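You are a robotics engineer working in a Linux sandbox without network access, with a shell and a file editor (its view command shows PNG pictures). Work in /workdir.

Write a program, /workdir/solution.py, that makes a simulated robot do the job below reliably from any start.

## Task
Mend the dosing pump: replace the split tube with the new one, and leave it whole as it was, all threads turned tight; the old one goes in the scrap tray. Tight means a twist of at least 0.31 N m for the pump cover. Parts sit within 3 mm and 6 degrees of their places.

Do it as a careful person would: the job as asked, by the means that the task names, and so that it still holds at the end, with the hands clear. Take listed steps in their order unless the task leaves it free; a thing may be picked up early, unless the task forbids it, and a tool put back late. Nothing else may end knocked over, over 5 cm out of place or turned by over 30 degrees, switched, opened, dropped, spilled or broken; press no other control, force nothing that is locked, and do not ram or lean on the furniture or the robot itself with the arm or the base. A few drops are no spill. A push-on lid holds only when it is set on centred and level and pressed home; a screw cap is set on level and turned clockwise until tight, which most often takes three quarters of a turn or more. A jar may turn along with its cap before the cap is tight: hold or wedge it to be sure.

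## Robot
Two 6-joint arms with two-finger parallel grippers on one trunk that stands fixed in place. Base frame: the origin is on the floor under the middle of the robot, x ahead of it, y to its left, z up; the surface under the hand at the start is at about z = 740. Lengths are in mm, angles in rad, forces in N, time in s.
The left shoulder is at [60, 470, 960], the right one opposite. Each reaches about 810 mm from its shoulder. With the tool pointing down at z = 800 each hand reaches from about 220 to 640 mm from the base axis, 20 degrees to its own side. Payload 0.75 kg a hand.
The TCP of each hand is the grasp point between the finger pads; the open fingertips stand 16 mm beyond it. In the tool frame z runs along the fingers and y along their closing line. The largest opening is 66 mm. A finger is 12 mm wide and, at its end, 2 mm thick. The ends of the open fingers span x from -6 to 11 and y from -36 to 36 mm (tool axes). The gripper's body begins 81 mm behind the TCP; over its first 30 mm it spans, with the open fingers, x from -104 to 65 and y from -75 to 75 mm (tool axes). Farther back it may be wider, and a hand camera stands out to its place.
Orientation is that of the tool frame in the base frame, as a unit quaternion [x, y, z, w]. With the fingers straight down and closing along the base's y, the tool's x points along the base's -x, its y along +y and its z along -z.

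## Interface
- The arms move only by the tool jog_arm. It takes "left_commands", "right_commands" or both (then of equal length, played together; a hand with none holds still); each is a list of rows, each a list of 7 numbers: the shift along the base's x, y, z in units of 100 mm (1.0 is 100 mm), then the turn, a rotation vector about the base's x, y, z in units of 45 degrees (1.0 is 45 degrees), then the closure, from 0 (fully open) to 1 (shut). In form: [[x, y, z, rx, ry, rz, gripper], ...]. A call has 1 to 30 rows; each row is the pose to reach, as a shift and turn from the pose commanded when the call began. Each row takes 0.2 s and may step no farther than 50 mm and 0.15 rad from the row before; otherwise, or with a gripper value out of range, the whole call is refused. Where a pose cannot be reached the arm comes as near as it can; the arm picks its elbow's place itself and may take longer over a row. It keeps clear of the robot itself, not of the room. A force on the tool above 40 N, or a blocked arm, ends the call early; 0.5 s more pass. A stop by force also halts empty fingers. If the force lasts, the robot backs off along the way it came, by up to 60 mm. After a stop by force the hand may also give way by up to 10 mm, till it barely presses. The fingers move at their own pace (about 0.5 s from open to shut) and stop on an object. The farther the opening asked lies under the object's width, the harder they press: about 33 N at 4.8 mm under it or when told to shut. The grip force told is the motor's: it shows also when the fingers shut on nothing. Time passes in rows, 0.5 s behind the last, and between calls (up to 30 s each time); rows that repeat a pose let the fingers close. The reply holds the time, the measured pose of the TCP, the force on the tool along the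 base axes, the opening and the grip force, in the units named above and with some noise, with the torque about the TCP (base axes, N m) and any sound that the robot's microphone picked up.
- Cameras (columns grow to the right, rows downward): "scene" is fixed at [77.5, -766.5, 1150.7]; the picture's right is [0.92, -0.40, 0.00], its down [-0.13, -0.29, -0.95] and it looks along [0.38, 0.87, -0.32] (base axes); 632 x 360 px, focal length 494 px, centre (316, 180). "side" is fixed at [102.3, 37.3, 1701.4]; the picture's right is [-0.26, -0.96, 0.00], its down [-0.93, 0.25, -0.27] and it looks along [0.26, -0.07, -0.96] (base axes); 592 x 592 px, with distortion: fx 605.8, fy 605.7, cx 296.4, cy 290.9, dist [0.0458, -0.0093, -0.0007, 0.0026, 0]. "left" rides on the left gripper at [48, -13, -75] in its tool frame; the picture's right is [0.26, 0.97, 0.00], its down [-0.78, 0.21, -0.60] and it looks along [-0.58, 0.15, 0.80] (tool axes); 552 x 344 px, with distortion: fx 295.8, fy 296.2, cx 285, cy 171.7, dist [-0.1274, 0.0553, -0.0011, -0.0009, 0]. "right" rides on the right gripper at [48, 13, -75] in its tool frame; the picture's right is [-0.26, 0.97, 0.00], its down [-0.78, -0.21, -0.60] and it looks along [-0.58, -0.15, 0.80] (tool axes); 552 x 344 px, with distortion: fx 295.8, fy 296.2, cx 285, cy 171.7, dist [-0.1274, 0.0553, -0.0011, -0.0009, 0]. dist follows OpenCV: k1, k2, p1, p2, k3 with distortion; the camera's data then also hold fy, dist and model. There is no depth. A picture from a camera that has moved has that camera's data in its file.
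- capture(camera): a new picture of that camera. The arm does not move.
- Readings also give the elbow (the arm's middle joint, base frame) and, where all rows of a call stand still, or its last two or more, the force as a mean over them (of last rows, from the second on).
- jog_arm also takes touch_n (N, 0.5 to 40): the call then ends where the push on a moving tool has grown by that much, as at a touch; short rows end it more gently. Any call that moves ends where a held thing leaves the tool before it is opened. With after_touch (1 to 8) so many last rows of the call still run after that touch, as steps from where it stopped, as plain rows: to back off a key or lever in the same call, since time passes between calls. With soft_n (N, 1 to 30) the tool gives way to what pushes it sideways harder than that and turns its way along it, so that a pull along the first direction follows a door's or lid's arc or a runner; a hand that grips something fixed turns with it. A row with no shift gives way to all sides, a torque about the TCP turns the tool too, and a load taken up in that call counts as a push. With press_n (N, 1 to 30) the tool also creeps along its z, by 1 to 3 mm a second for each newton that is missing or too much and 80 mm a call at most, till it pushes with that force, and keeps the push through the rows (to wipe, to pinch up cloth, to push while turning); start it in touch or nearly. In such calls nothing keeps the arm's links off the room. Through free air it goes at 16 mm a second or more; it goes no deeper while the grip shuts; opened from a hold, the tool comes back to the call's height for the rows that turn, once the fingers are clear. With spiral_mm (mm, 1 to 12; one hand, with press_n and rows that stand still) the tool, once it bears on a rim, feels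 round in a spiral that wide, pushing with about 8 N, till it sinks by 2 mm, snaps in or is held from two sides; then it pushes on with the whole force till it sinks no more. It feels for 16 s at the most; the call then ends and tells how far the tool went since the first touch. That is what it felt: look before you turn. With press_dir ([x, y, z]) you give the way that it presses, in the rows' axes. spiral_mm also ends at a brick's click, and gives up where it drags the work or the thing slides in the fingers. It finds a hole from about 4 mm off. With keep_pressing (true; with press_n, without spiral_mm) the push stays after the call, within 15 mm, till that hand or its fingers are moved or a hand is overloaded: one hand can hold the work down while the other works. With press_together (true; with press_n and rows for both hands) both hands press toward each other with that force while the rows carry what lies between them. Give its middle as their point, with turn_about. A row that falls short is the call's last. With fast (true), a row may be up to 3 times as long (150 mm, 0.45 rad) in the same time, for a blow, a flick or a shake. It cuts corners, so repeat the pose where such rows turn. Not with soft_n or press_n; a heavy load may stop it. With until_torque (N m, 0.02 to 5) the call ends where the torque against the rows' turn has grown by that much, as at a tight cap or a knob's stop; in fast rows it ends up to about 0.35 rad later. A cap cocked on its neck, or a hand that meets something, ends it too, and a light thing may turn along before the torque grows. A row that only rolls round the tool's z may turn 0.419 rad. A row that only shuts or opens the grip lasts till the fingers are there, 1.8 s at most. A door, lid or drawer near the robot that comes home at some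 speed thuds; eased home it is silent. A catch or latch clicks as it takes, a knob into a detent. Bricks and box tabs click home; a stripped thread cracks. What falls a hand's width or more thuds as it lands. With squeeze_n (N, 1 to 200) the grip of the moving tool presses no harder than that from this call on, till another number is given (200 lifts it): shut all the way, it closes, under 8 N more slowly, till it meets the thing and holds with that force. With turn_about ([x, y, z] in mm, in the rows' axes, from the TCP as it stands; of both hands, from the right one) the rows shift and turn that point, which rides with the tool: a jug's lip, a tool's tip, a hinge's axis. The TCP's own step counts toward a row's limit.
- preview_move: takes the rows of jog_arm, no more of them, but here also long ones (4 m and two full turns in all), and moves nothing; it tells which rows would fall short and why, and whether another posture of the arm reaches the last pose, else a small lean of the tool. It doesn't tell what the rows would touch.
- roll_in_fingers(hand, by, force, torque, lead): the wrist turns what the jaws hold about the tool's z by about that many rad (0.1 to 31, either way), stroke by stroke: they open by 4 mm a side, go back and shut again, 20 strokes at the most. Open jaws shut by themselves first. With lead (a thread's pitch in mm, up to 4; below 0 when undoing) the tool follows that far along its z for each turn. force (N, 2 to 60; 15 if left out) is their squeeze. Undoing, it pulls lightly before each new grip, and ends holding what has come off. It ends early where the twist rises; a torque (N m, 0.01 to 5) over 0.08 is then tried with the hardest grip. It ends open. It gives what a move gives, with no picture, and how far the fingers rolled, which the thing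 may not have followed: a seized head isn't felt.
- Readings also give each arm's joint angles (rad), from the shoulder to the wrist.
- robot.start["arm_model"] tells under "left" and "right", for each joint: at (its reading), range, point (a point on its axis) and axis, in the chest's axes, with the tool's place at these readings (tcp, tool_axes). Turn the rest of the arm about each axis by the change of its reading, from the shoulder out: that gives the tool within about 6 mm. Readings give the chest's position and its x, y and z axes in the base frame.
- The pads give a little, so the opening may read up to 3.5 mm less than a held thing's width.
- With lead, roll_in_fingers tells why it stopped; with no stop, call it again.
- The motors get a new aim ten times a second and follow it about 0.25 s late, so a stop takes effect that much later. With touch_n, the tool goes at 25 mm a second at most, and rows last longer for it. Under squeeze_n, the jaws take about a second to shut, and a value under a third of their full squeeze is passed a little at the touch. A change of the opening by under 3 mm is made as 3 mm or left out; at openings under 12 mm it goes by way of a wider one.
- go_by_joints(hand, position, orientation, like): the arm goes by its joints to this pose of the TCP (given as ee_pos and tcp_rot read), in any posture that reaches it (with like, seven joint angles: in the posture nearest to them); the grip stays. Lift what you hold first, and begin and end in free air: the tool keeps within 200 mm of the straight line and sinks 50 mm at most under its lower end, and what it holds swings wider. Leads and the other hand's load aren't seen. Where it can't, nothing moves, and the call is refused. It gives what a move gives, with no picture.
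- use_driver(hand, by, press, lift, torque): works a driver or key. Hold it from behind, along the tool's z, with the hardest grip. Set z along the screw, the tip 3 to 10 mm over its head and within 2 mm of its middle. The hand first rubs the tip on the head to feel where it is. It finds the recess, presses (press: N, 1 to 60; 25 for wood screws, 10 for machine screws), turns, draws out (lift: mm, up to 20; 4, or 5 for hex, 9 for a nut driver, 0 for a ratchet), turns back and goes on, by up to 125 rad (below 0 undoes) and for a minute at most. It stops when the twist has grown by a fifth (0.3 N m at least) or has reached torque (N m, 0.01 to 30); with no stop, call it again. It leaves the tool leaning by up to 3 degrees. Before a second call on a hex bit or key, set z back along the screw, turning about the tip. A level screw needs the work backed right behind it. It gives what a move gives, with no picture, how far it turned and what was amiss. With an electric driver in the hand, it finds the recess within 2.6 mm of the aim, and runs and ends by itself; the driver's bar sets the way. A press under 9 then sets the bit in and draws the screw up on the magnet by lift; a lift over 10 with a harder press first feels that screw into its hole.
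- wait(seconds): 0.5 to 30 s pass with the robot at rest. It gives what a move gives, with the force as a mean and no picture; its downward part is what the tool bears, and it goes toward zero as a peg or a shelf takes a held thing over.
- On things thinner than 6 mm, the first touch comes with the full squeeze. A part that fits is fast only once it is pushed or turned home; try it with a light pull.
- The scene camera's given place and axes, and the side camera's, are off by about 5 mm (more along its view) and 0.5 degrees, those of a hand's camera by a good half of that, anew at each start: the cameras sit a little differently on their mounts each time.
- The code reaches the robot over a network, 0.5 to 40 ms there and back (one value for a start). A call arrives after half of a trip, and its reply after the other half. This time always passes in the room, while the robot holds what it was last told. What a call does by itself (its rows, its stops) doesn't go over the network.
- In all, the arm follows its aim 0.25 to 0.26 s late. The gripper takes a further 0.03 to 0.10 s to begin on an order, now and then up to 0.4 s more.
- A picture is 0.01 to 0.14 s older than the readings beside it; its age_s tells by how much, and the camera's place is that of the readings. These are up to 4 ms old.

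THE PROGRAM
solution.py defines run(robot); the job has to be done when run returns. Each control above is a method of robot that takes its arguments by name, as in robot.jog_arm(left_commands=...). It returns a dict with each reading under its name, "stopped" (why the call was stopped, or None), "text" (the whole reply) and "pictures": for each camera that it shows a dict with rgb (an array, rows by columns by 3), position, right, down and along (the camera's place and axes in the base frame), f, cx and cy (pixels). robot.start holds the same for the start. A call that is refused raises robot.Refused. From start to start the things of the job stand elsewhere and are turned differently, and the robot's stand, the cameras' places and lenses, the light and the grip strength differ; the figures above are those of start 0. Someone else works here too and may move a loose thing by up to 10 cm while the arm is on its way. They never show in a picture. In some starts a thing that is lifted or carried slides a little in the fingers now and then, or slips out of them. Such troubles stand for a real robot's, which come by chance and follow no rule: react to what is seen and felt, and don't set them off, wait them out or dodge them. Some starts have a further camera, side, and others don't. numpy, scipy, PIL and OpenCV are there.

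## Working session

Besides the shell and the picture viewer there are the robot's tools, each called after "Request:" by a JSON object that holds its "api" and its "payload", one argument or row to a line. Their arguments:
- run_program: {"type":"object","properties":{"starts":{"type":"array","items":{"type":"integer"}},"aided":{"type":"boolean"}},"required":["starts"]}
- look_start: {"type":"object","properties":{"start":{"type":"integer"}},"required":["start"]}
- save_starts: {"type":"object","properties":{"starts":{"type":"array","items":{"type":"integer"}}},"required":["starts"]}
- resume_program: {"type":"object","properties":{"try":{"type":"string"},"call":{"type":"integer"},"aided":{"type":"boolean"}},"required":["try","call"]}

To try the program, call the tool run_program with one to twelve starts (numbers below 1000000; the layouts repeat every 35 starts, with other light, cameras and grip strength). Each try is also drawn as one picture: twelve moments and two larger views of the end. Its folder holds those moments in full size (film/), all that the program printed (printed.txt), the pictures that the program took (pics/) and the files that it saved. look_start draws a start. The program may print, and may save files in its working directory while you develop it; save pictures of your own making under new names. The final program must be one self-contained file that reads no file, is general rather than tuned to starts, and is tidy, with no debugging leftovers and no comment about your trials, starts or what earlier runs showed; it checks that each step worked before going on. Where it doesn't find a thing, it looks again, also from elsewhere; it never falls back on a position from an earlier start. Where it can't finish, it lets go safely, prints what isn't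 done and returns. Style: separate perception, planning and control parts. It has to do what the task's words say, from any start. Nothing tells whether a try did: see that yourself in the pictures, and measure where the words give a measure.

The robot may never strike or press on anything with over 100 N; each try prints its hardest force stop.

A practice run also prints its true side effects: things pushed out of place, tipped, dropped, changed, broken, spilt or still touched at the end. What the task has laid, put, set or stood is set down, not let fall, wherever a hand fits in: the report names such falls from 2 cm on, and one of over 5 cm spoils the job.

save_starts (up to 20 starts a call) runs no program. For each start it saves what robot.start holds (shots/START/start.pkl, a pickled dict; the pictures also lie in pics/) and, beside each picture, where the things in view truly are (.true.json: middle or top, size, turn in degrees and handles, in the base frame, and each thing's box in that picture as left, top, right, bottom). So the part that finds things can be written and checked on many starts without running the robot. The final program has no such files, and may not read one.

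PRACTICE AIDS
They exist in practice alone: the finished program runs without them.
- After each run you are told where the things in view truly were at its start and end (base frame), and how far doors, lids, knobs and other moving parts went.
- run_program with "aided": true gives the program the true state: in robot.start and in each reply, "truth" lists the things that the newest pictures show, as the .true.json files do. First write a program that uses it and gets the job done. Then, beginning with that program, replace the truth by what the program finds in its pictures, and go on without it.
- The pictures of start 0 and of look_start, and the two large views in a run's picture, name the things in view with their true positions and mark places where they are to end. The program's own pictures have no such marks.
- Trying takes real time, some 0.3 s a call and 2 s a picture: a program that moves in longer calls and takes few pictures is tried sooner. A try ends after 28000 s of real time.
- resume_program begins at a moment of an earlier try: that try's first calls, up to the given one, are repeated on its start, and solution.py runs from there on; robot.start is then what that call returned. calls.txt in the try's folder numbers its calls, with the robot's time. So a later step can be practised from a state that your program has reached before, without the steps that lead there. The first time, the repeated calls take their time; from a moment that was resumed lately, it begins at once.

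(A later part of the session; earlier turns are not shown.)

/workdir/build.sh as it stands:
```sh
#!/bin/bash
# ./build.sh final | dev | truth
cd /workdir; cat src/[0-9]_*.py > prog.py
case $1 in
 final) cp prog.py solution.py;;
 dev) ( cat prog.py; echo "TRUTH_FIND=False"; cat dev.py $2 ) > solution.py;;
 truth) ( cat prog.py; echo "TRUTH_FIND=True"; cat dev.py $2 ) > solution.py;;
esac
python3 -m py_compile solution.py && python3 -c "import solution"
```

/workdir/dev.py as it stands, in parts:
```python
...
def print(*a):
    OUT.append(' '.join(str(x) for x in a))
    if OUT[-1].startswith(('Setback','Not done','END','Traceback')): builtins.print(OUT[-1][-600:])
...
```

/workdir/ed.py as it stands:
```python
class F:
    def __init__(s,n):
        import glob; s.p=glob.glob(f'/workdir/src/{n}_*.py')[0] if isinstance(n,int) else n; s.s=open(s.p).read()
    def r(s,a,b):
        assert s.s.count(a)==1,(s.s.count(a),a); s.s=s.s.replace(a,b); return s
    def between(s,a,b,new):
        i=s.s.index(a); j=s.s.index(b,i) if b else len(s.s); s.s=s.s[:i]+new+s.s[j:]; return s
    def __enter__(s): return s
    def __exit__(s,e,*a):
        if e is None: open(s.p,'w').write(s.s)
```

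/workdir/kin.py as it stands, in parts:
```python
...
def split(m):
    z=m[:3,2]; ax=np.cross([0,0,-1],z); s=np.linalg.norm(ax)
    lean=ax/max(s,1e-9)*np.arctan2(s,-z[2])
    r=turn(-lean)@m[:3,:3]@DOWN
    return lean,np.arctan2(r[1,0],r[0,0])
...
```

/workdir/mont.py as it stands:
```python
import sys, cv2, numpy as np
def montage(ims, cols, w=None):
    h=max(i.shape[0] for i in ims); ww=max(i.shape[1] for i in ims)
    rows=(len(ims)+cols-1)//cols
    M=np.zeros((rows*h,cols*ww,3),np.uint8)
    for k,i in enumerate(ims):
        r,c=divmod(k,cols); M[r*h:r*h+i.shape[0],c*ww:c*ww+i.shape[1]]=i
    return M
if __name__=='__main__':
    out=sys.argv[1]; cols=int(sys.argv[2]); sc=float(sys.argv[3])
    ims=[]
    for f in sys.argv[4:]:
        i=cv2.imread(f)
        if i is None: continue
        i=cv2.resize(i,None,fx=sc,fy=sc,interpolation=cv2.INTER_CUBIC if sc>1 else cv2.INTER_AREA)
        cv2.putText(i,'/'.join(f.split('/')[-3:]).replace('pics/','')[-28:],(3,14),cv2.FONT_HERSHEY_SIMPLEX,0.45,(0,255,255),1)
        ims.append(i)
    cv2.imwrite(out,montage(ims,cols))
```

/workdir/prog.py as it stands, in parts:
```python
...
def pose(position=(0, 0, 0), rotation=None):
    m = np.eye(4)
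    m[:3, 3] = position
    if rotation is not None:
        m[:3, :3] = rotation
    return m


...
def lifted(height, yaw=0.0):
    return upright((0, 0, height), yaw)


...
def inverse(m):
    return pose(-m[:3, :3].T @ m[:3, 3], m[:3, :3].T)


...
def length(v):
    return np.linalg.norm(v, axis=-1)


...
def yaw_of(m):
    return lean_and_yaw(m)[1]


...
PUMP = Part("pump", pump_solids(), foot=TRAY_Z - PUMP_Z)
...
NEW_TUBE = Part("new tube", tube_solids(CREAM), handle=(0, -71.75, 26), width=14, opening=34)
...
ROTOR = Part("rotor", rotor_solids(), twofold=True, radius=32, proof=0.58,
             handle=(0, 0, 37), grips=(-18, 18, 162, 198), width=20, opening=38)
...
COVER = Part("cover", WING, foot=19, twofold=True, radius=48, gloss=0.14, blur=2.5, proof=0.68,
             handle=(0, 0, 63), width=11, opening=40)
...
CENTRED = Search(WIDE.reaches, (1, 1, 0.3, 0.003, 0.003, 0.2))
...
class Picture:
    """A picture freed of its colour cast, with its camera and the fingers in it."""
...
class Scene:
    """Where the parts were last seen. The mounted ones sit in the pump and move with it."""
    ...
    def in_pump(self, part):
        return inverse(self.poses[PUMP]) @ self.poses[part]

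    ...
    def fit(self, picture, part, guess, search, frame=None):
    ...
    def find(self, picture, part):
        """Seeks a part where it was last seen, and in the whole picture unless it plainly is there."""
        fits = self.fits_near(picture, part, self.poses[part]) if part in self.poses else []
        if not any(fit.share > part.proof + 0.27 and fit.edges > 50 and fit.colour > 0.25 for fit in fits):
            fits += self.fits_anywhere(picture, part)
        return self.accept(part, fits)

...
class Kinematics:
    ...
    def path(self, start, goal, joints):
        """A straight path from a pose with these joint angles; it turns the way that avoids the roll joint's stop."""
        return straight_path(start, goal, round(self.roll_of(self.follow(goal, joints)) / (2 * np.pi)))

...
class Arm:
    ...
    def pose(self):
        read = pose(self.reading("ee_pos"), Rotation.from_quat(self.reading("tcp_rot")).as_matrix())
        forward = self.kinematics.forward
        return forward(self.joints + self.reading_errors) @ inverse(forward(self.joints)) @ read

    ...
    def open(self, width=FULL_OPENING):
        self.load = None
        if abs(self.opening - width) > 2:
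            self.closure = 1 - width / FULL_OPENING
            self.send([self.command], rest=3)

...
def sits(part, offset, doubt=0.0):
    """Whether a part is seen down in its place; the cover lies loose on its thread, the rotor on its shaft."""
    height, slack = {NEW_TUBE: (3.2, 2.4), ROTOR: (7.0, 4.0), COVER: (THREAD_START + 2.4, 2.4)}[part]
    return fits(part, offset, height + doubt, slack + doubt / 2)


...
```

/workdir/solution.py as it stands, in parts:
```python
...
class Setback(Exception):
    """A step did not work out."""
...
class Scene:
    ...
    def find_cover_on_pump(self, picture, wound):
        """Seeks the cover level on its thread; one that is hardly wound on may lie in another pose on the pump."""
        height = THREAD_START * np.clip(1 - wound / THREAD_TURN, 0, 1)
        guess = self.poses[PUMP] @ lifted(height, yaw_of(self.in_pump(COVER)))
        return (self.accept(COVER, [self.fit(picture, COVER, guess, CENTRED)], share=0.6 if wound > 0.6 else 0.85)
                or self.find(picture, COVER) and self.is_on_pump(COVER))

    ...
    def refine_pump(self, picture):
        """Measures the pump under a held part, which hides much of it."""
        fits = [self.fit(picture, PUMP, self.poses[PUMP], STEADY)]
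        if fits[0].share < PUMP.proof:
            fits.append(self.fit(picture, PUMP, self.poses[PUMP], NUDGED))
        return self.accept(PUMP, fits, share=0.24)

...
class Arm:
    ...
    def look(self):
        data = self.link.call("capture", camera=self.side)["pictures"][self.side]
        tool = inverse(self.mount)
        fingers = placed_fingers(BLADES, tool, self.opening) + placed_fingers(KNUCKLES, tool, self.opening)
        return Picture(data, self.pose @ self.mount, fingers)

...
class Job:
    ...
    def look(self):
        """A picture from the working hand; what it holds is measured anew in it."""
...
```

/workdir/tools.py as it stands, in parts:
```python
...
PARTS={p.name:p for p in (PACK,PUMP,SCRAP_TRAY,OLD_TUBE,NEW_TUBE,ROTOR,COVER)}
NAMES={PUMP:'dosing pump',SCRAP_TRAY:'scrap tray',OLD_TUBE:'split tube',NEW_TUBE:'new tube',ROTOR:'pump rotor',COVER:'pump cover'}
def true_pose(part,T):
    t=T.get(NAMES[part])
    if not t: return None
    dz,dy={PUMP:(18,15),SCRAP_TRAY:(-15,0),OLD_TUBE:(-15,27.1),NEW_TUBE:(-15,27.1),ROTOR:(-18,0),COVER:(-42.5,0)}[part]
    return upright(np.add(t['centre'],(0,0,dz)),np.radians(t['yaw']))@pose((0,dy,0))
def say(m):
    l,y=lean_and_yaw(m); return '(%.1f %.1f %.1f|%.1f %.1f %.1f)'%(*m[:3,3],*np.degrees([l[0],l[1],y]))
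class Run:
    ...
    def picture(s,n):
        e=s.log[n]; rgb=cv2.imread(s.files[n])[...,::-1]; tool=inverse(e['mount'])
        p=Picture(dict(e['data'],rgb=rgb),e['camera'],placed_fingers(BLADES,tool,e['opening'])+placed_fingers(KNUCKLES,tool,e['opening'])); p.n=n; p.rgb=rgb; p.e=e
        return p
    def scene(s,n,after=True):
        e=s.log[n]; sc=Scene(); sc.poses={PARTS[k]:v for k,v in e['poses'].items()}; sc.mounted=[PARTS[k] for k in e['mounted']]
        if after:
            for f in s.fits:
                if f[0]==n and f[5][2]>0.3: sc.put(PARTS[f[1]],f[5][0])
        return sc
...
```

```bash
cd /workdir && cat > cv1.py <<'EOF'
from tools import *
import re
rows=[]
for d in sorted(glob.glob('runs/0[3-6]*/log.pkl')):
    name=d.split('/')[1]
    try: r=Run(name)
    except Exception as e: continue
    ns=list(r.log)
    for a,b in zip(ns,ns[1:]):
        ea,eb=r.log[a],r.log[b]
        if ea.get('load')=='cover' and not eb.get('load') and 'cover' in eb['poses'] and 'pump' in eb['poses'] and 'errors' in eb:
            off=inverse(eb['poses']['pump'])@eb['poses']['cover']
            if length(off[:2,3])<12 and off[2,3]<20 and 'cover' not in eb['mounted'] and 'rotor' in eb['mounted'] and 'new tube' in eb['mounted']:
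                T=eb['truth']; tp,tc=true_pose(PUMP,T),true_pose(COVER,T)
                if tp is None or tc is None: continue
                t=inverse(tp)@tc
                if b not in r.files: continue
                p=r.picture(b); sc=r.scene(b,after=False)
                okp=sc.find(p,PUMP)
                before=sc.poses[COVER]
                g=sc.poses[PUMP]@lifted(4,yaw_of(sc.in_pump(COVER)))
                f=sc.fit(p,COVER,g,CENTRED)
                okc=sc.find(p,COVER); o=sc.in_pump(COVER)
                print(name,b,'T(%.0f %.0f %.0f t%d)'%(*t[:3,3],T['pump cover']['tilt']),'free',say(o),'OK ' if sits(COVER,o,1.2) else 'BAD','| centred %.2f'%f.share,say(inverse(sc.poses[PUMP])@f.pose))
EOF
timeout 550 python3 cv1.py > v/cv1.txt 2>&1; wc -l v/cv1.txt; sed 's/-0\.0/0.0/g' v/cv1.txt | cut -c1-150
```

```text
102 v/cv1.txt
036_start10 295 T(0 0 4 t0) free (-0.9 -0.4 3.1|0.1 0.4 -6.3) OK  | centred 0.99 (-0.1 -0.4 4.0|0.0 0.0 -6.3)
036_start11 320 T(0 0 4 t0) free (-1.0 -0.7 3.3|-0.1 0.0 -6.6) OK  | centred 1.00 (-0.7 -0.6 4.0|0.0 0.0 -6.6)
036_start13 306 T(0 0 4 t0) free (0.6 -0.9 5.6|-0.1 0.2 -6.7) OK  | centred 1.00 (-0.1 -0.8 4.0|0.0 0.0 -6.7)
036_start14 311 T(-1 0 4 t0) free (-0.3 -0.4 3.7|0.1 0.2 -6.9) OK  | centred 1.00 (-0.1 -0.4 4.0|0.0 0.0 -6.9)
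036_start16 265 T(0 0 4 t0) free (1.2 -0.5 5.1|0.5 -0.4 -7.0) OK  | centred 1.00 (1.1 -0.9 4.1|0.0 0.0 -6.9)
036_start17 251 T(-0 -0 4 t0) free (1.7 -0.4 7.2|0.1 -0.2 -6.9) OK  | centred 1.00 (0.2 -0.5 4.0|0.0 0.0 -6.9)
036_start18 322 T(-0 1 4 t0) free (1.9 -0.2 7.2|-0.1 0.0 -6.2) OK  | centred 0.97 (0.1 -0.3 4.0|0.0 0.0 -6.3)
036_start8 321 T(0 -1 4 t0) free (0.0 -0.2 5.2|0.0 -0.1 -6.9) OK  | centred 1.00 (-0.3 -0.3 4.0|0.0 0.0 -7.0)
037_start21 255 T(-0 0 4 t0) free (-1.6 -0.6 2.1|-0.1 0.2 -6.4) OK  | centred 1.00 (-0.5 -0.4 4.0|0.0 0.0 -6.4)
037_start22 287 T(-1 0 4 t0) free (-0.2 -0.5 4.2|-0.1 0.3 -10.4) OK  | centred 1.00 (0.2 -0.4 4.0|0.0 0.0 -10.5)
037_start22 310 T(13 0 -2 t22) free (2.7 -2.3 -4.9|-2.3 19.8 -13.9) BAD | centred 0.25 (0.2 0.5 4.0|0.0 0.0 -8.8)
037_start22 364 T(-1 0 4 t0) free (1.1 -1.0 4.1|0.1 0.1 -5.9) OK  | centred 0.99 (1.0 -1.0 4.0|0.0 0.0 -5.9)
037_start22 431 T(-1 -1 4 t0) free (1.4 -1.4 4.4|0.0 0.2 -14.1) OK  | centred 1.00 (1.5 -1.2 4.1|0.0 0.0 -14.0)
037_start24 268 T(0 0 4 t0) free (0.8 -0.4 6.4|-0.1 0.2 -6.3) OK  | centred 1.00 (-0.2 -0.4 4.0|0.0 0.0 -6.2)
037_start3 249 T(-1 0 4 t0) free (-0.6 -0.2 3.9|0.0 0.3 -6.7) OK  | centred 1.00 (-0.2 -0.3 4.0|0.0 0.0 -6.7)
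037_start31 276 T(-1 0 4 t0) free (-0.2 -0.4 4.7|0.0 -0.1 -6.7) OK  | centred 1.00 (-0.4 -0.4 4.0|0.0 0.0 -6.7)
037_start33 271 T(-0 0 4 t0) free (0.7 -0.4 5.9|-0.2 -0.1 -6.2) OK  | centred 1.00 (0.1 -0.3 4.0|0.0 0.0 -6.2)
037_start34 282 T(-0 0 4 t0) free (0.7 -0.1 4.2|-0.2 -0.3 -7.1) OK  | centred 1.00 (0.4 0.1 4.0|0.0 0.0 -7.2)
037_start4 254 T(1 0 4 t0) free (1.1 -0.4 6.9|0.0 0.2 -6.5) OK  | centred 1.00 (0.4 -0.5 4.1|0.0 0.0 -6.5)
037_start48 255 T(0 0 4 t0) free (0.8 -0.7 6.0|-0.3 0.2 -6.9) OK  | centred 1.00 (-0.1 -0.3 4.0|0.0 0.0 -6.9)
038_start22 304 T(-1 0 4 t0) free (-1.3 -0.5 1.9|0.0 0.2 -8.5) OK  | centred 0.99 (-0.2 -0.4 4.0|0.0 0.0 -8.5)
038_start24 261 T(0 0 4 t0) free (-0.3 -0.4 4.3|-0.1 0.1 -8.6) OK  | centred 1.00 (-0.2 -0.3 4.0|0.0 0.0 -8.6)
038_start25 332 T(-0 0 4 t0) free (-0.3 0.0 6.7|0.2 0.4 -8.8) OK  | centred 1.00 (0.3 -0.4 4.0|0.0 0.0 -8.7)
038_start27 255 T(0 0 4 t0) free (1.2 -0.4 4.8|-0.3 -0.4 -9.0) OK  | centred 1.00 (1.0 0.0 4.1|0.0 0.0 -8.9)
038_start57 289 T(0 0 4 t0) free (-2.8 -0.6 0.6|-0.6 0.3 -7.9) OK  | centred 1.00 (-0.7 0.1 4.0|0.0 0.0 -7.9)
038_start59 289 T(-0 0 4 t0) free (1.0 -0.3 6.2|-0.2 0.4 -7.9) OK  | centred 1.00 (0.7 -0.1 4.1|0.0 0.0 -7.8)
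038_start60 269 T(-1 0 4 t0) free (0.3 0.0 4.8|-0.3 -0.1 -8.7) OK  | centred 0.98 (0.3 0.2 4.0|0.0 0.0 -8.6)
038_start62 270 T(-0 0 4 t0) free (-1.1 0.2 5.2|-1.4 -2.5 -7.4) OK  | centred 0.84 (-0.4 1.4 4.0|0.0 0.0 -7.3)
039_start70 324 T(-0 0 4 t0) free (-1.1 0.5 3.0|0.0 -0.1 -8.1) OK  | centred 1.00 (-0.7 0.3 4.0|0.0 0.0 -8.2)
039_start71 278 T(-0 0 4 t0) free (0.4 -0.1 5.0|0.1 0.1 -8.9) OK  | centred 1.00 (0.6 -0.3 4.0|0.0 0.0 -8.9)
039_start72 269 T(-0 1 4 t0) free (0.3 -0.4 5.6|0.2 0.0 -8.6) OK  | centred 1.00 (-0.2 -0.7 4.0|0.0 0.0 -8.6)
039_start75 290 T(-1 0 4 t0) free (1.1 -0.5 3.4|0.5 0.0 -9.2) OK  | centred 1.00 (0.9 -1.0 4.0|0.0 0.0 -9.2)
039_start76 260 T(0 -1 4 t0) free (0.9 0.1 5.0|0.1 0.1 -8.5) OK  | centred 1.00 (1.0 -0.1 4.1|0.0 0.0 -8.5)
039_start77 308 T(-0 0 4 t0) free (-0.9 -0.2 3.0|-0.1 0.1 -8.0) OK  | centred 1.00 (-0.4 0.0 4.0|0.0 0.0 -8.0)
039_start79 245 T(-0 -1 4 t0) free (-0.6 -0.1 4.1|0.0 -0.1 -8.1) OK  | centred 1.00 (-0.6 -0.1 4.0|0.0 0.0 -8.1)
039_start82 269 T(0 1 4 t0) free (0.8 -0.1 4.2|-0.2 -0.2 -8.5) OK  | centred 1.00 (0.5 0.1 4.0|0.0 0.0 -8.5)
039_start89 268 T(1 0 4 t0) free (0.4 -0.6 5.2|0.1 0.5 -10.0) OK  | centred 0.99 (1.0 -0.6 4.1|0.0 0.0 -10.0)
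039_start90 244 T(1 -1 4 t0) free (0.3 0.0 4.7|-0.2 0.2 -9.0) OK  | centred 1.00 (0.4 0.3 4.0|0.0 0.0 -9.0)
039_start93 323 T(1 -0 4 t0) free (0.5 -0.3 4.1|0.1 0.0 -9.1) OK  | centred 1.00 (0.4 -0.5 4.0|0.0 0.0 -9.1)
040_start101 291 T(0 0 4 t0) free (-0.1 -0.4 4.7|0.0 -0.2 -8.4) OK  | centred 1.00 (-0.4 -0.4 4.0|0.0 0.0 -8.5)
040_start104 273 T(-0 0 4 t0) free (0.9 0.0 4.3|0.4 0.0 -9.1) OK  | centred 1.00 (0.8 -0.4 4.0|0.0 0.0 -9.1)
040_start14 311 T(0 0 4 t0) free (-0.2 -0.2 4.0|0.1 -0.1 -8.7) OK  | centred 1.00 (-0.3 -0.4 4.0|0.0 0.0 -8.7)
040_start25 281 T(-1 0 4 t0) free (-0.1 -0.1 5.1|-0.1 -0.1 -8.7) OK  | centred 0.99 (0.2 -0.2 4.0|0.0 0.0 -8.8)
040_start34 305 T(-0 0 4 t0) free (1.0 -0.5 4.3|0.1 -0.1 -8.5) OK  | centred 1.00 (0.8 -0.6 4.0|0.0 0.0 -8.5)
040_start57 322 T(0 0 4 t0) free (-2.3 -0.5 0.8|-0.3 0.6 -9.1) OK  | centred 1.00 (-0.5 0.0 3.9|0.0 0.0 -9.0)
040_start70 304 T(-0 -0 4 t0) free (0.7 0.3 4.1|-0.3 0.0 -8.6) OK  | centred 0.98 (0.6 0.6 4.0|0.0 0.0 -8.7)
040_start85 309 T(-0 -1 4 t0) free (0.6 -0.5 4.1|-0.2 -0.1 -9.2) OK  | centred 1.00 (0.4 -0.3 4.0|0.0 0.0 -9.2)
040_start96 262 T(-0 -1 4 t0) free (1.3 -0.5 4.8|0.3 0.0 -9.1) OK  | centred 1.00 (1.4 -0.7 4.1|0.0 0.0 -9.1)
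040_start98 278 T(-0 -0 4 t0) free (0.1 0.1 5.6|0.2 -0.1 -8.7) OK  | centred 1.00 (0.0 -0.2 4.0|0.0 0.0 -8.7)
040_start99 280 T(-1 0 4 t0) free (-0.1 -0.3 4.6|0.0 0.2 -8.7) OK  | centred 1.00 (0.1 -0.4 4.0|0.0 0.0 -8.7)
041_start108 267 T(0 0 4 t0) free (-0.1 -0.2 4.1|0.1 0.0 -6.6) OK  | centred 1.00 (-0.1 -0.3 4.0|0.0 0.0 -6.6)
041_start109 271 T(-0 -0 4 t0) free (-0.3 -0.1 4.1|-0.2 -0.1 -6.8) OK  | centred 1.00 (-0.3 0.1 4.0|0.0 0.0 -6.8)
041_start113 287 T(0 0 4 t0) free (-0.5 -0.7 4.3|-0.2 0.2 -6.7) OK  | centred 1.00 (-0.3 -0.4 4.0|0.0 0.0 -6.7)
041_start115 323 T(0 0 4 t0) free (0.9 -0.1 6.7|-0.1 0.3 -6.9) OK  | centred 1.00 (0.2 -0.1 4.0|0.0 0.0 -6.9)
041_start116 357 T(0 0 4 t0) free (-0.8 -0.5 3.6|-0.1 0.2 -7.0) OK  | centred 1.00 (-0.5 -0.4 4.0|0.0 0.0 -7.0)
041_start118 242 T(-1 0 4 t0) free (-0.7 -0.6 3.3|0.0 0.2 -7.2) OK  | centred 1.00 (-0.2 -0.6 4.0|0.0 0.0 -7.2)
041_start121 302 T(0 0 4 t0) free (-0.1 -0.5 6.1|-0.3 -0.2 -7.7) OK  | centred 1.00 (0.4 0.1 4.1|0.0 0.0 -7.8)
041_start122 364 T(-0 -0 4 t0) free (-0.3 -0.6 4.5|0.4 -0.3 -6.7) OK  | centred 1.00 (-0.7 -1.0 4.0|0.0 0.0 -6.8)
041_start123 369 T(0 -0 4 t0) free (-1.4 -0.8 1.9|0.0 0.3 -6.3) OK  | centred 1.00 (-0.3 -0.7 4.0|0.0 0.0 -6.2)
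041_start126 310 T(-0 0 4 t0) free (0.9 -0.5 6.5|0.1 -0.4 -6.9) OK  | centred 1.00 (-0.3 -0.8 4.1|0.0 0.0 -6.9)
041_start137 347 T(-0 0 4 t0) free (-0.4 -0.3 4.3|0.1 0.0 -6.3) OK  | centred 1.00 (-0.3 -0.4 4.0|0.0 0.0 -6.3)
041_start8 260 T(1 0 4 t0) free (0.0 -0.2 5.8|0.1 -0.1 -7.1) OK  | centred 1.00 (-0.4 -0.4 4.1|0.0 0.0 -7.1)
047_start140 275 T(-0 -0 4 t0) free (1.2 -0.5 4.9|0.1 0.1 -7.8) OK  | centred 1.00 (1.3 -0.7 4.1|0.0 0.0 -7.8)
048_start104 289 T(-0 0 4 t0) free (-0.3 0.3 6.6|-0.2 -0.2 -7.0) OK  | centred 1.00 (0.6 0.1 4.0|0.0 0.0 -7.0)
048_start115 349 T(0 0 4 t0) free (-0.2 -0.8 4.2|-0.4 1.0 -5.7) OK  | centred 1.00 (0.6 -0.3 4.0|0.0 0.0 -5.7)
048_start115 393 T(0 0 4 t0) free (1.4 0.0 4.2|-0.2 -0.1 -7.2) OK  | centred 1.00 (1.0 0.3 4.1|0.0 0.0 -7.1)
048_start14 323 T(1 0 4 t0) free (-0.3 -0.3 3.6|0.1 0.1 -6.6) OK  | centred 1.00 (-0.1 -0.4 4.0|0.0 0.0 -6.6)
048_start34 302 T(-0 0 4 t0) free (0.4 -0.1 4.8|-0.1 -0.3 -7.5) OK  | centred 1.00 (0.3 0.0 4.0|0.0 0.0 -7.5)
048_start57 334 T(0 0 4 t0) free (-0.8 -0.5 1.7|-0.1 0.2 -6.7) OK  | centred 1.00 (0.2 -0.3 3.9|0.0 0.0 -6.7)
048_start70 291 T(-0 -0 4 t0) free (1.5 -0.4 4.3|0.2 0.3 -7.5) OK  | centred 1.00 (1.5 -0.6 4.1|0.0 0.0 -7.5)
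048_start71 333 T(-0 0 4 t0) free (0.5 0.2 4.6|0.0 -0.1 -7.2) OK  | centred 1.00 (0.3 0.2 4.0|0.0 0.0 -7.2)
049_start106 276 T(1 0 4 t0) free (0.5 0.1 4.7|0.2 -0.1 -6.8) OK  | centred 1.00 (0.4 -0.2 4.0|0.0 0.0 -6.8)
049_start140 281 T(-0 -0 4 t0) free (1.2 -0.3 6.0|0.5 -0.2 -7.2) OK  | centred 1.00 (1.3 -1.0 4.1|0.0 0.0 -7.3)
049_start141 272 T(-0 0 4 t0) free (0.7 -0.1 4.8|0.5 0.4 -6.3) OK  | centred 1.00 (1.1 -0.7 4.0|0.0 0.0 -6.3)
049_start35 278 T(-0 -0 4 t0) free (1.4 -0.4 4.9|0.2 -0.3 -7.2) OK  | centred 1.00 (1.1 -0.7 4.1|0.0 0.0 -7.3)
049_start36 318 T(-0 0 4 t0) free (0.6 0.2 5.3|-0.3 -0.1 -7.4) OK  | centred 1.00 (0.5 0.3 4.0|0.0 0.0 -7.5)
049_start71 314 T(-0 0 4 t0) free (0.0 0.2 4.8|0.3 -0.1 -6.6) OK  | centred 1.00 (-0.1 -0.2 4.0|0.0 0.0 -6.6)
053_start36 426 T(1 0 4 t0) free (28.2 -0.1 58.9|1.0 -1.5 -6.8) BAD | centred 0.00 (0.0 0.0 4.0|0.0 0.0 -6.8)
053_start36 554 T(-0 0 4 t0) free (28.7 2.2 63.9|3.5 -2.5 -6.7) BAD | centred 0.00 (0.0 0.0 4.0|0.0 0.0 -6.7)
053_start36 673 T(0 0 4 t0) free (29.1 -1.3 48.6|-4.0 -4.4 -8.4) BAD | centred 0.00 (0.0 0.0 4.0|0.0 0.0 -7.0)
053_start36 781 T(1 0 4 t0) free (3.5 -1.8 43.9|-8.1 -2.7 -6.8) BAD | centred 0.00 (0.0 0.0 4.0|0.0 0.0 -6.4)
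053_start36 887 T(0 0 4 t0) free (25.0 -1.2 58.2|0.6 -0.1 -7.3) BAD | centred 0.11 (0.0 0.4 4.0|0.0 0.0 -19.2)
053_start36 997 T(0 -1 4 t0) free (1.3 -0.4 5.7|0.0 -0.2 -7.1) OK  | centred 0.00 (0.0 0.0 4.0|0.0 0.0 -7.1)
053_start36 1107 T(0 0 4 t0) free (24.1 1.5 56.3|0.2 -0.4 -7.2) BAD | centred 0.00 (0.0 0.0 4.0|0.0 0.0 -6.8)
053_start36 1209 T(-0 0 4 t0) free (-0.2 0.0 4.4|0.4 -0.2 -6.8) OK  | centred 0.10 (0.0 0.4 4.0|0.0 0.0 -16.7)
053_start36 1316 T(-0 0 4 t0) free (26.3 2.1 58.8|4.6 -1.0 -7.1) BAD | centred 0.09 (0.2 0.6 4.0|0.0 0.0 -20.9)
053_start36 1453 T(-0 0 4 t0) free (22.1 2.3 58.8|-0.1 -0.8 -7.5) BAD | centred 0.00 (0.0 0.0 4.0|0.0 0.0 -7.3)
053_start36 1551 T(1 1 4 t0) free (28.0 5.6 56.6|1.3 -3.5 -6.6) BAD | centred 0.02 (0.0 -0.1 4.0|0.0 0.0 -9.2)
053_start36 1691 T(-0 1 4 t0) free (24.7 -0.4 56.6|1.4 -2.2 -6.9) BAD | centred 0.06 (-0.1 0.4 4.0|0.0 0.0 11.3)
053_start36 1788 T(-0 -0 4 t0) free (24.2 0.3 57.0|0.7 -1.6 -6.5) BAD | centred 0.00 (0.0 0.0 4.0|0.0 0.0 -6.7)
053_start36 1917 T(0 1 4 t0) free (5.8 -0.1 47.0|-5.2 -4.0 -7.1) BAD | centred 0.00 (0.0 0.0 4.0|0.0 0.0 -6.6)
053_start36 2027 T(-0 -0 4 t0) free (1.6 -1.8 45.7|-8.1 -3.1 -6.6) BAD | centred 0.00 (0.0 0.0 4.0|0.0 0.0 -6.7)
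058_start160 277 T(1 0 4 t0) free (-0.2 0.1 4.3|0.3 0.0 -6.6) OK  | centred 1.00 (-0.2 -0.2 4.0|0.0 0.0 -6.5)
058_start166 329 T(0 0 4 t0) free (1.3 -0.5 4.7|0.3 0.0 -6.7) OK  | centred 0.98 (1.3 -0.7 4.1|0.0 0.0 -6.7)
058_start168 305 T(1 -0 4 t0) free (0.0 -0.1 5.1|-0.1 0.0 -6.0) OK  | centred 1.00 (0.0 0.0 4.0|0.0 0.0 -6.0)
058_start175 331 T(-0 -0 4 t0) free (0.9 -0.5 4.9|-0.1 0.6 -7.6) OK  | centred 1.00 (1.5 -0.4 4.1|0.0 0.0 -7.5)
058_start175 412 T(-0 -0 4 t0) free (1.6 -0.2 4.5|0.0 -0.4 -7.6) OK  | centred 0.99 (1.2 -0.1 4.1|0.0 0.0 -7.6)
058_start175 446 T(0 0 4 t0) free (0.9 -0.2 3.9|-0.3 0.2 -6.1) OK  | centred 1.00 (0.6 0.1 4.0|0.0 0.0 -6.2)
060_start170 264 T(0 0 4 t0) free (0.2 -0.6 5.6|-0.2 -0.2 -7.1) OK  | centred 1.00 (0.4 -0.5 4.1|0.0 0.0 -7.1)
060_start179 308 T(-0 -0 4 t0) free (1.8 -0.3 7.9|-0.1 0.0 -6.7) BAD | centred 0.99 (0.2 -0.4 4.1|0.0 0.0 -6.7)
060_start179 369 T(-0 -0 4 t0) free (0.1 -0.4 5.5|0.0 -0.1 -7.3) OK  | centred 1.00 (0.6 -0.3 4.1|0.0 0.0 -7.3)
060_start181 312 T(-0 -0 4 t0) free (0.4 0.4 4.3|-0.1 0.1 -7.4) OK  | centred 0.99 (0.5 0.5 4.0|0.0 0.0 -7.4)
```

```bash
cd /workdir && cat mm.py; ls runs/059_start181/pics | tail -40 | tr '\n' ' '; echo; sed -n 1,3p runs/059_start181/calls.txt | cut -c1-200; grep -n "capture" runs/059_start181/calls.txt | tail -45 | cut -c1-60 | tr '\n' ';'; sed -n 1,228p src/4_control.py
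```

```text
import sys,cv2
from mont import montage
cols=int(sys.argv[1]); s=float(sys.argv[2]); d=sys.argv[3]; import glob
ims=[]
for n in sys.argv[4:]:
    f=glob.glob(f'runs/{d}/pics/{int(n):03d}_*.png')[0]; im=cv2.resize(cv2.imread(f),None,fx=s,fy=s,interpolation=cv2.INTER_CUBIC)
    cv2.putText(im,n,(3,14),cv2.FONT_HERSHEY_SIMPLEX,0.5,(0,255,255),1); ims.append(im)
cv2.imwrite('v/a.png',montage(ims,cols))
457_right.json 457_right.png 462_right.json 462_right.png 466_right.json 466_right.png 468_right.json 468_right.png 481_right.json 481_right.png 483_right.json 483_right.png 486_right.json 486_right.png 495_right.json 495_right.png 497_right.json 497_right.png 502_right.json 502_right.png 507_right.json 507_right.png 513_right.json 513_right.png 515_right.json 515_right.png 520_right.json 520_right.png 522_right.json 522_right.png 527_right.json 527_right.png 532_right.json 532_right.png 537_right.json 537_right.png 539_right.json 539_right.png 547_right.json 547_right.png 
1 2.5 s jog_arm
2 4.3 s jog_arm
3 4.3 s capture
307:307 409.4 s capture;312:312 414.2 s capture;314:314 415.5 s capture;319:319 421.4 s capture;322:322 425.1 s capture;324:324 427.1 s capture;329:329 432.2 s capture;336:336 440.1 s capture;339:339 442.5 s capture;343:343 446.1 s capture;348:348 450.5 s capture;352:352 454.6 s capture;354:354 456.1 s capture;359:359 460.9 s capture;364:364 465.6 s capture;369:369 470.6 s capture;371:371 471.9 s capture;376:376 476.7 s capture;381:381 480.8 s capture;386:386 485.5 s capture;388:388 486.9 s capture;393:393 491.6 s capture;398:398 496.3 s capture;405:405 502.9 s capture;407:407 504.3 s capture;412:412 508.5 s capture;417:417 512.6 s capture;421:421 515.8 s capture;423:423 517.2 s capture;435:435 531.8 s capture;437:437 533.4 s capture;440:440 537.5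 s capture;449:449 547.3 s capture;451:451 548.6 s capture;456:456 553.5 s capture;461:461 558.2 s capture;466:466 563.0 s capture;468:468 564.4 s capture;473:473 569.1 s capture;475:475 570.5 s capture;480:480 575.9 s capture;485:485 580.5 s capture;490:490 585.2 s capture;492:492 586.5 s capture;499:499 594.2 s capture;

# =============================================================================
# Control
# =============================================================================

# How far a joint's command can lead the joint before its friction gives way.
PLAY = np.array([3.5, 12.5, 7.5, 1.5, 1.5, 5.0]) / 1000
STIFFNESS = 1.7         # N for each mm that the command lies below the hand
FRICTION = 8.0          # N: an upward force beyond this is more than the joints' friction
ROWS_PER_CALL = 26


class Link:
    """The robot and its latest readings."""

    def __init__(self, robot):
        self.robot, self.readings = robot, dict(robot.start)

    def call(self, name, **arguments):
        try:
            reply = getattr(self.robot, name)(**arguments)
        except self.robot.Refused as refusal:
            raise Setback(f"the robot refused a call ({refusal})") from refusal
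        self.readings.update(reply)
        return reply


class Arm:
    """One arm with its gripper and camera.

    The joints sag and stick, so moves are planned on the joints' commands with both allowed for.
    """

    def __init__(self, link, side):
        self.link, self.side = link, side
        self.kinematics = Kinematics(link.readings, side)
        self.reading_errors = np.zeros(6)
        self.closure = 0.0
        self.load = self.load_pose = None
        self.assume_command(np.zeros(6))
        data = link.readings["pictures"][side]
        axes = Rotation.from_matrix(np.transpose([data["right"], data["down"], data["along"]]))
        nominal = inverse(self.pose) @ pose(data["position"], axes.as_matrix())
        self.mount = calibrate_mount(data, nominal, self.opening)

    # ---- readings

    def reading(self, name):
        return self.link.readings[f"{self.side}_{name}"]

    @property
    def joints(self):
        return np.array(self.reading("joint angles"))[self.kinematics.used]

    @property
    def opening(self):
        return self.reading("width")

    @property
    def pose(self):
        read = pose(self.reading("ee_pos"), Rotation.from_quat(self.reading("tcp_rot")).as_matrix())
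        forward = self.kinematics.forward
        return forward(self.joints + self.reading_errors) @ inverse(forward(self.joints)) @ read

    @property
    def rolled(self):
        return self.kinematics.roll_of(self.joints)

    @property
    def push(self):
        """The force with which the hand bears down, friction included."""
        return self.reading("ft_force")[2]

    @property
    def twist(self):
        """The torque against a clockwise roll, friction included."""
        return -self.pose[:3, 2] @ self.reading("moment")

    def look(self):
        data = self.link.call("capture", camera=self.side)["pictures"][self.side]
        tool = inverse(self.mount)
        fingers = placed_fingers(BLADES, tool, self.opening) + placed_fingers(KNUCKLES, tool, self.opening)
        return Picture(data, self.pose @ self.mount, fingers)

    def level(self, seen, height):
        """Corrects the joints' readings by a thing that stands level at a known height.

        Returns what that does to the poses seen from here.
        """
        before = self.pose
        _, axes, points = self.kinematics.chain(self.joints + self.reading_errors)
        jacobian = np.c_[axes[:, :2], np.cross(axes, seen[:3, 3] - points)[:, 2]].T
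        error = np.r_[-lean_and_yaw(seen)[0][:2], height - seen[2, 3]] + jacobian @ self.reading_errors
        gain = np.square((0, 0.01, 0.01, 0.03, 0.03, 0))[:, None] * jacobian.T
        noise = np.diag(np.square((0.002, 0.002, 1.5)))
        self.reading_errors = gain @ np.linalg.solve(jacobian @ gain + noise, error)
        return self.pose @ inverse(before)

    # ---- commands

    def assume_command(self, slack):
        """Reckons the commanded pose from the readings and from how far the command leads each joint."""
        self.slack = slack
        self.command = self.kinematics.forward(self.joints + self.kinematics.sag(self.joints) + slack)

    def commanded_joints(self):
        return self.kinematics.refine(self.command, self.joints)

    def strain(self):
        return self.commanded_joints() - self.joints - self.kinematics.sag(self.joints)

    def send(self, commands, rest=1, **options):
        """Plays commanded poses, the last one some rows longer; returns why it stopped early, if it did."""
        commands = commands + commands[-1:] * rest
        for first in range(0, len(commands), ROWS_PER_CALL):
            batch, strain = commands[first:first + ROWS_PER_CALL], self.strain()
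            rows = [np.r_[(m[:3, 3] - self.command[:3, 3]) / 100, rotvec(m @ inverse(self.command)) / (np.pi / 4),
                          self.closure].tolist() for m in batch]
            stopped = self.link.call("jog_arm", **{f"{self.side}_commands": rows}, **options)["stopped"]
            if stopped:
                self.assume_command(np.zeros(6))
            else:
                self.command = batch[-1]
                self.slack = np.clip(self.slack + self.strain() - strain, -PLAY, PLAY)
            if self.load and self.opening < self.load.width / 2:
                lost, self.load = self.load, None
                raise Slip(lost, self.pose @ self.load_pose)
            if stopped:
                return stopped
        return None

    def go(self, goal, **options):
        """One move to a pose, which ends within a few millimetres of it."""
        kinematics, joints = self.kinematics, self.joints
        actual = joints + self.reading_errors
        change = kinematics.solve(goal @ inverse(self.pose) @ kinematics.forward(actual), actual) - actual
        taut = self.commanded_joints() + np.where(np.abs(change) > 0.0009, np.sign(change) * PLAY - self.slack, 0)
        start = kinematics.forward(taut)
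        end = kinematics.forward(taut + change + kinematics.sag(joints + change) - kinematics.sag(joints))
        return self.send([start] + kinematics.path(start, end, taut), **options)

    def travel(self, goal):
        """A move through free air."""
        if length(goal[:3, 3] - self.pose[:3, 3]) + 80 * length(rotvec(goal @ inverse(self.pose))) < 5:
            return
        stopped = self.go(self.kinematics.within_reach(goal))
        self.assume_command(self.slack)
        if stopped:
            raise Setback(f"the {self.side} arm was {stopped}")
        if self.load and self.push < -1.7 * FRICTION:
            raise Setback(f"the {self.load.name} is held fast")

    def rise(self, height):
        self.travel(moved(self.pose, (0, 0, height)))

    def settle(self, goal, tolerance, tries=5):
        """Repeats the move till the readings agree with the goal, or the hand bears on something."""
        goal = self.kinematics.within_reach(goal)
        for _ in range(tries):
            shift, angle = goal[:3, 3] - self.pose[:3, 3], rotvec(goal @ inverse(self.pose))
            if max(length(shift[:2]), abs(shift[2]) / 2, 80 * length(angle)) < tolerance:
                return
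            if self.go(goal):
                raise Setback(f"the {self.side} hand met something")
            if self.push > 1.5 * FRICTION:
                return self.relax()

    def press(self, force):
        """Bears down with about a force."""
        for _ in range(4):
            if self.push > force - 3 or self.send([moved(self.command, (0, 0, (self.push - force) / STIFFNESS))]):
                return

    def relax(self):
        """Stops pressing on whatever the hand bears on."""
        for _ in range(3):
            if self.push > FRICTION / 2:
                self.send([moved(self.command, (0, 0, self.push / STIFFNESS))])

    def wiggle(self, centre):
        """Rocks and twists the tool about a point, which frees a held thing that binds."""
        self.send([pivoted(self.command, (0.05 * np.cos(t), 0.05 * np.sin(t), 0.07 * np.sin(1.5 * t)), centre)
                   for t in np.linspace(0, 4 * np.pi, 19)] + [self.command])

    def lower(self, height):
        """Goes straight down till it bears on something, which is expected with the TCP at a height.

        The joints' friction can feel like a touch, so an early one counts only if the hand is held up.
        """
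        for _ in range(6):
            before = self.pose[2, 3]
            self.go(moved(self.pose, (0, 0, -7)))
            if self.pose[2, 3] > before - 2.5:
                self.relax()
                break
            depths = np.arange(5, max(self.pose[2, 3] - height + 30, 10), 5)
            self.send([moved(self.command, (0, 0, -depth)) for depth in depths], touch_n=6)
            if self.pose[2, 3] < height + 7:
                break

    def roll(self, angle, pitch=0.0, step=0.14, **options):
        """Turns the tool about its own axis, counter-clockwise from above, along a thread of that pitch."""
        angles = np.linspace(0, angle, int(abs(angle) / step) + 2)[1:]
        return self.send([self.command @ lifted(-pitch * a / (2 * np.pi), -a) for a in angles], **options)

    def open(self, width=FULL_OPENING):
        self.load = None
        if abs(self.opening - width) > 2:
            self.closure = 1 - width / FULL_OPENING
            self.send([self.command], rest=3)

    def close_on(self, part, part_pose):
        """Shuts the fingers; tells whether they hold the part."""
        self.closure = 1.0
        self.send([self.command], rest=4)
        if abs(self.opening - part.width) < 3:
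            self.load, self.load_pose = part, part.clamped(inverse(self.pose) @ part_pose)
        return self.load is part

    def assume_load_level(self):
        """Pressed on something level, a held thing pivots in the fingers and lies flat."""
        load, closing = self.pose @ self.load_pose, self.pose[:3, 1]
        flat_load = pivoted(load, -closing * (lean_and_yaw(load)[0] @ closing), apply(load, self.load.middle))
        self.load_pose = inverse(self.pose) @ flat_load

    def tool_for(self, load_target):
        return load_target @ inverse(self.load_pose)
```

```bash
cd /workdir && cat runs/059_start181/pics/547_right.json; echo; cat > cv2_.py <<'EOF'
from tools import *
import json
def load(f):
    d=json.load(open(f[:-4]+'.json')); d['rgb']=cv2.imread(f)[...,::-1]
    cam=pose(d['position'],Rotation.from_matrix(np.transpose([d['right'],d['down'],d['along']])).as_matrix())
    p=Picture(d,cam,[]); return p
for run in sys.argv[1:]:
    fs=sorted(glob.glob(f'runs/{run}/pics/*.png'),key=lambda f:int(os.path.basename(f).split('_')[0]))
    ns=[int(os.path.basename(f).split('_')[0]) for f in fs]
    for i,f in enumerate(fs):
        if ns[i]<270 or ns[i]-ns[i-1] not in (7,8,9): continue
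        p=load(f); 
        if not 990<p.camera[2,3]<1040: continue
        sc=Scene(); sc.mounted=[NEW_TUBE,ROTOR]
        if not sc.find(p,PUMP): print(run,ns[i],'no pump'); continue
        sc.poses[COVER]=sc.poses[PUMP]@lifted(4,np.radians(-7))
        sc.find(p,PUMP)
        f1=sc.fit(p,COVER,sc.poses[PUMP]@lifted(4,np.radians(-7)),CENTRED)
        ok=sc.find(p,COVER); o=sc.in_pump(COVER)
        print(run,ns[i],'free',ok,say(o),'OK ' if sits(COVER,o,1.2) else 'BAD','| centred %.2f'%f1.share,say(inverse(sc.poses[PUMP])@f1.pose))
EOF
python3 cv2_.py 059_start181 059_start179 055_start170 054_start158 054_start159 046_start148 | sed 's/-0\.0/0.0/g'
```

```text
{"position": [454.2, 17.1, 1030.6], "right": [0.7907, -0.6082, -0.0693], "down": [-0.5382, -0.7446, 0.395], "along": [-0.2918, -0.2751, -0.9161], "f": 295.8, "cx": 285.0, "cy": 171.7, "fy": 296.2, "dist": [-0.1274, 0.0553, -0.0011, -0.0009, 0], "model": "radial", "age_s": 0.028}
059_start181 326 free True (-0.6 1.6 8.2|0.6 -1.4 -7.6) BAD | centred 1.00 (0.3 0.2 4.0|0.0 0.0 -7.7)
059_start181 378 no pump
059_start181 495 no pump
059_start181 547 free True (0.0 1.1 7.5|0.6 -1.2 -7.3) OK  | centred 1.00 (0.5 0.1 4.0|0.0 0.0 -7.3)
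055_start170 312 free True (-1.3 1.4 8.7|0.7 -1.6 -6.8) BAD | centred 1.00 (-0.1 0.0 4.0|0.0 0.0 -6.8)
055_start170 354 free True (1.4 1.2 4.4|0.9 -1.7 -6.7) OK  | centred 1.00 (0.0 0.1 4.0|0.0 0.0 -6.8)
054_start159 327 no pump
046_start148 369 free True (-2.2 3.9 5.1|3.3 3.1 -8.3) BAD | centred 1.00 (0.8 0.4 4.0|0.0 0.0 -8.5)
```

```bash
cd /workdir && cat > /tmp/e.py <<'EOF'
from ed import F
with F(5) as f:
    f.r('''        picture = self.look()
        if not (self.scene.refine_pump(picture) if self.arm.load else self.scene.find(picture, PUMP)):
            raise Setback("the pump is not where it was")
        if not (part is self.arm.load or self.scene.find(picture, part)):
            raise Setback(f"the {part.name} is not where it was")
        return self.scene.in_pump(part)
''','''        scene, picture = self.scene, self.look()
        if not (scene.refine_pump(picture) if self.arm.load else scene.find(picture, PUMP)):
            raise Setback("the pump is not where it was")
        if part is not self.arm.load:
            if not (scene.find_cover_on_pump(picture, self.wound) if part is COVER else scene.find(picture, part)):
                raise Setback(f"the {part.name} is not where it was")
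        return scene.in_pump(part)
''')
EOF
PYTHONPATH=. python3 /tmp/e.py && ./build.sh final && cp solution.py final_v4.py && diff final_v3.py final_v4.py; awk 'length>120' solution.py | wc -l
```

```text
1330,1331c1330,1331
<         picture = self.look()
<         if not (self.scene.refine_pump(picture) if self.arm.load else self.scene.find(picture, PUMP)):
---
>         scene, picture = self.scene, self.look()
>         if not (scene.refine_pump(picture) if self.arm.load else scene.find(picture, PUMP)):
1333,1335c1333,1336
<         if not (part is self.arm.load or self.scene.find(picture, part)):
<             raise Setback(f"the {part.name} is not where it was")
<         return self.scene.in_pump(part)
---
>         if part is not self.arm.load:
>             if not (scene.find_cover_on_pump(picture, self.wound) if part is COVER else scene.find(picture, part)):
>                 raise Setback(f"the {part.name} is not where it was")
>         return scene.in_pump(part)
0
```

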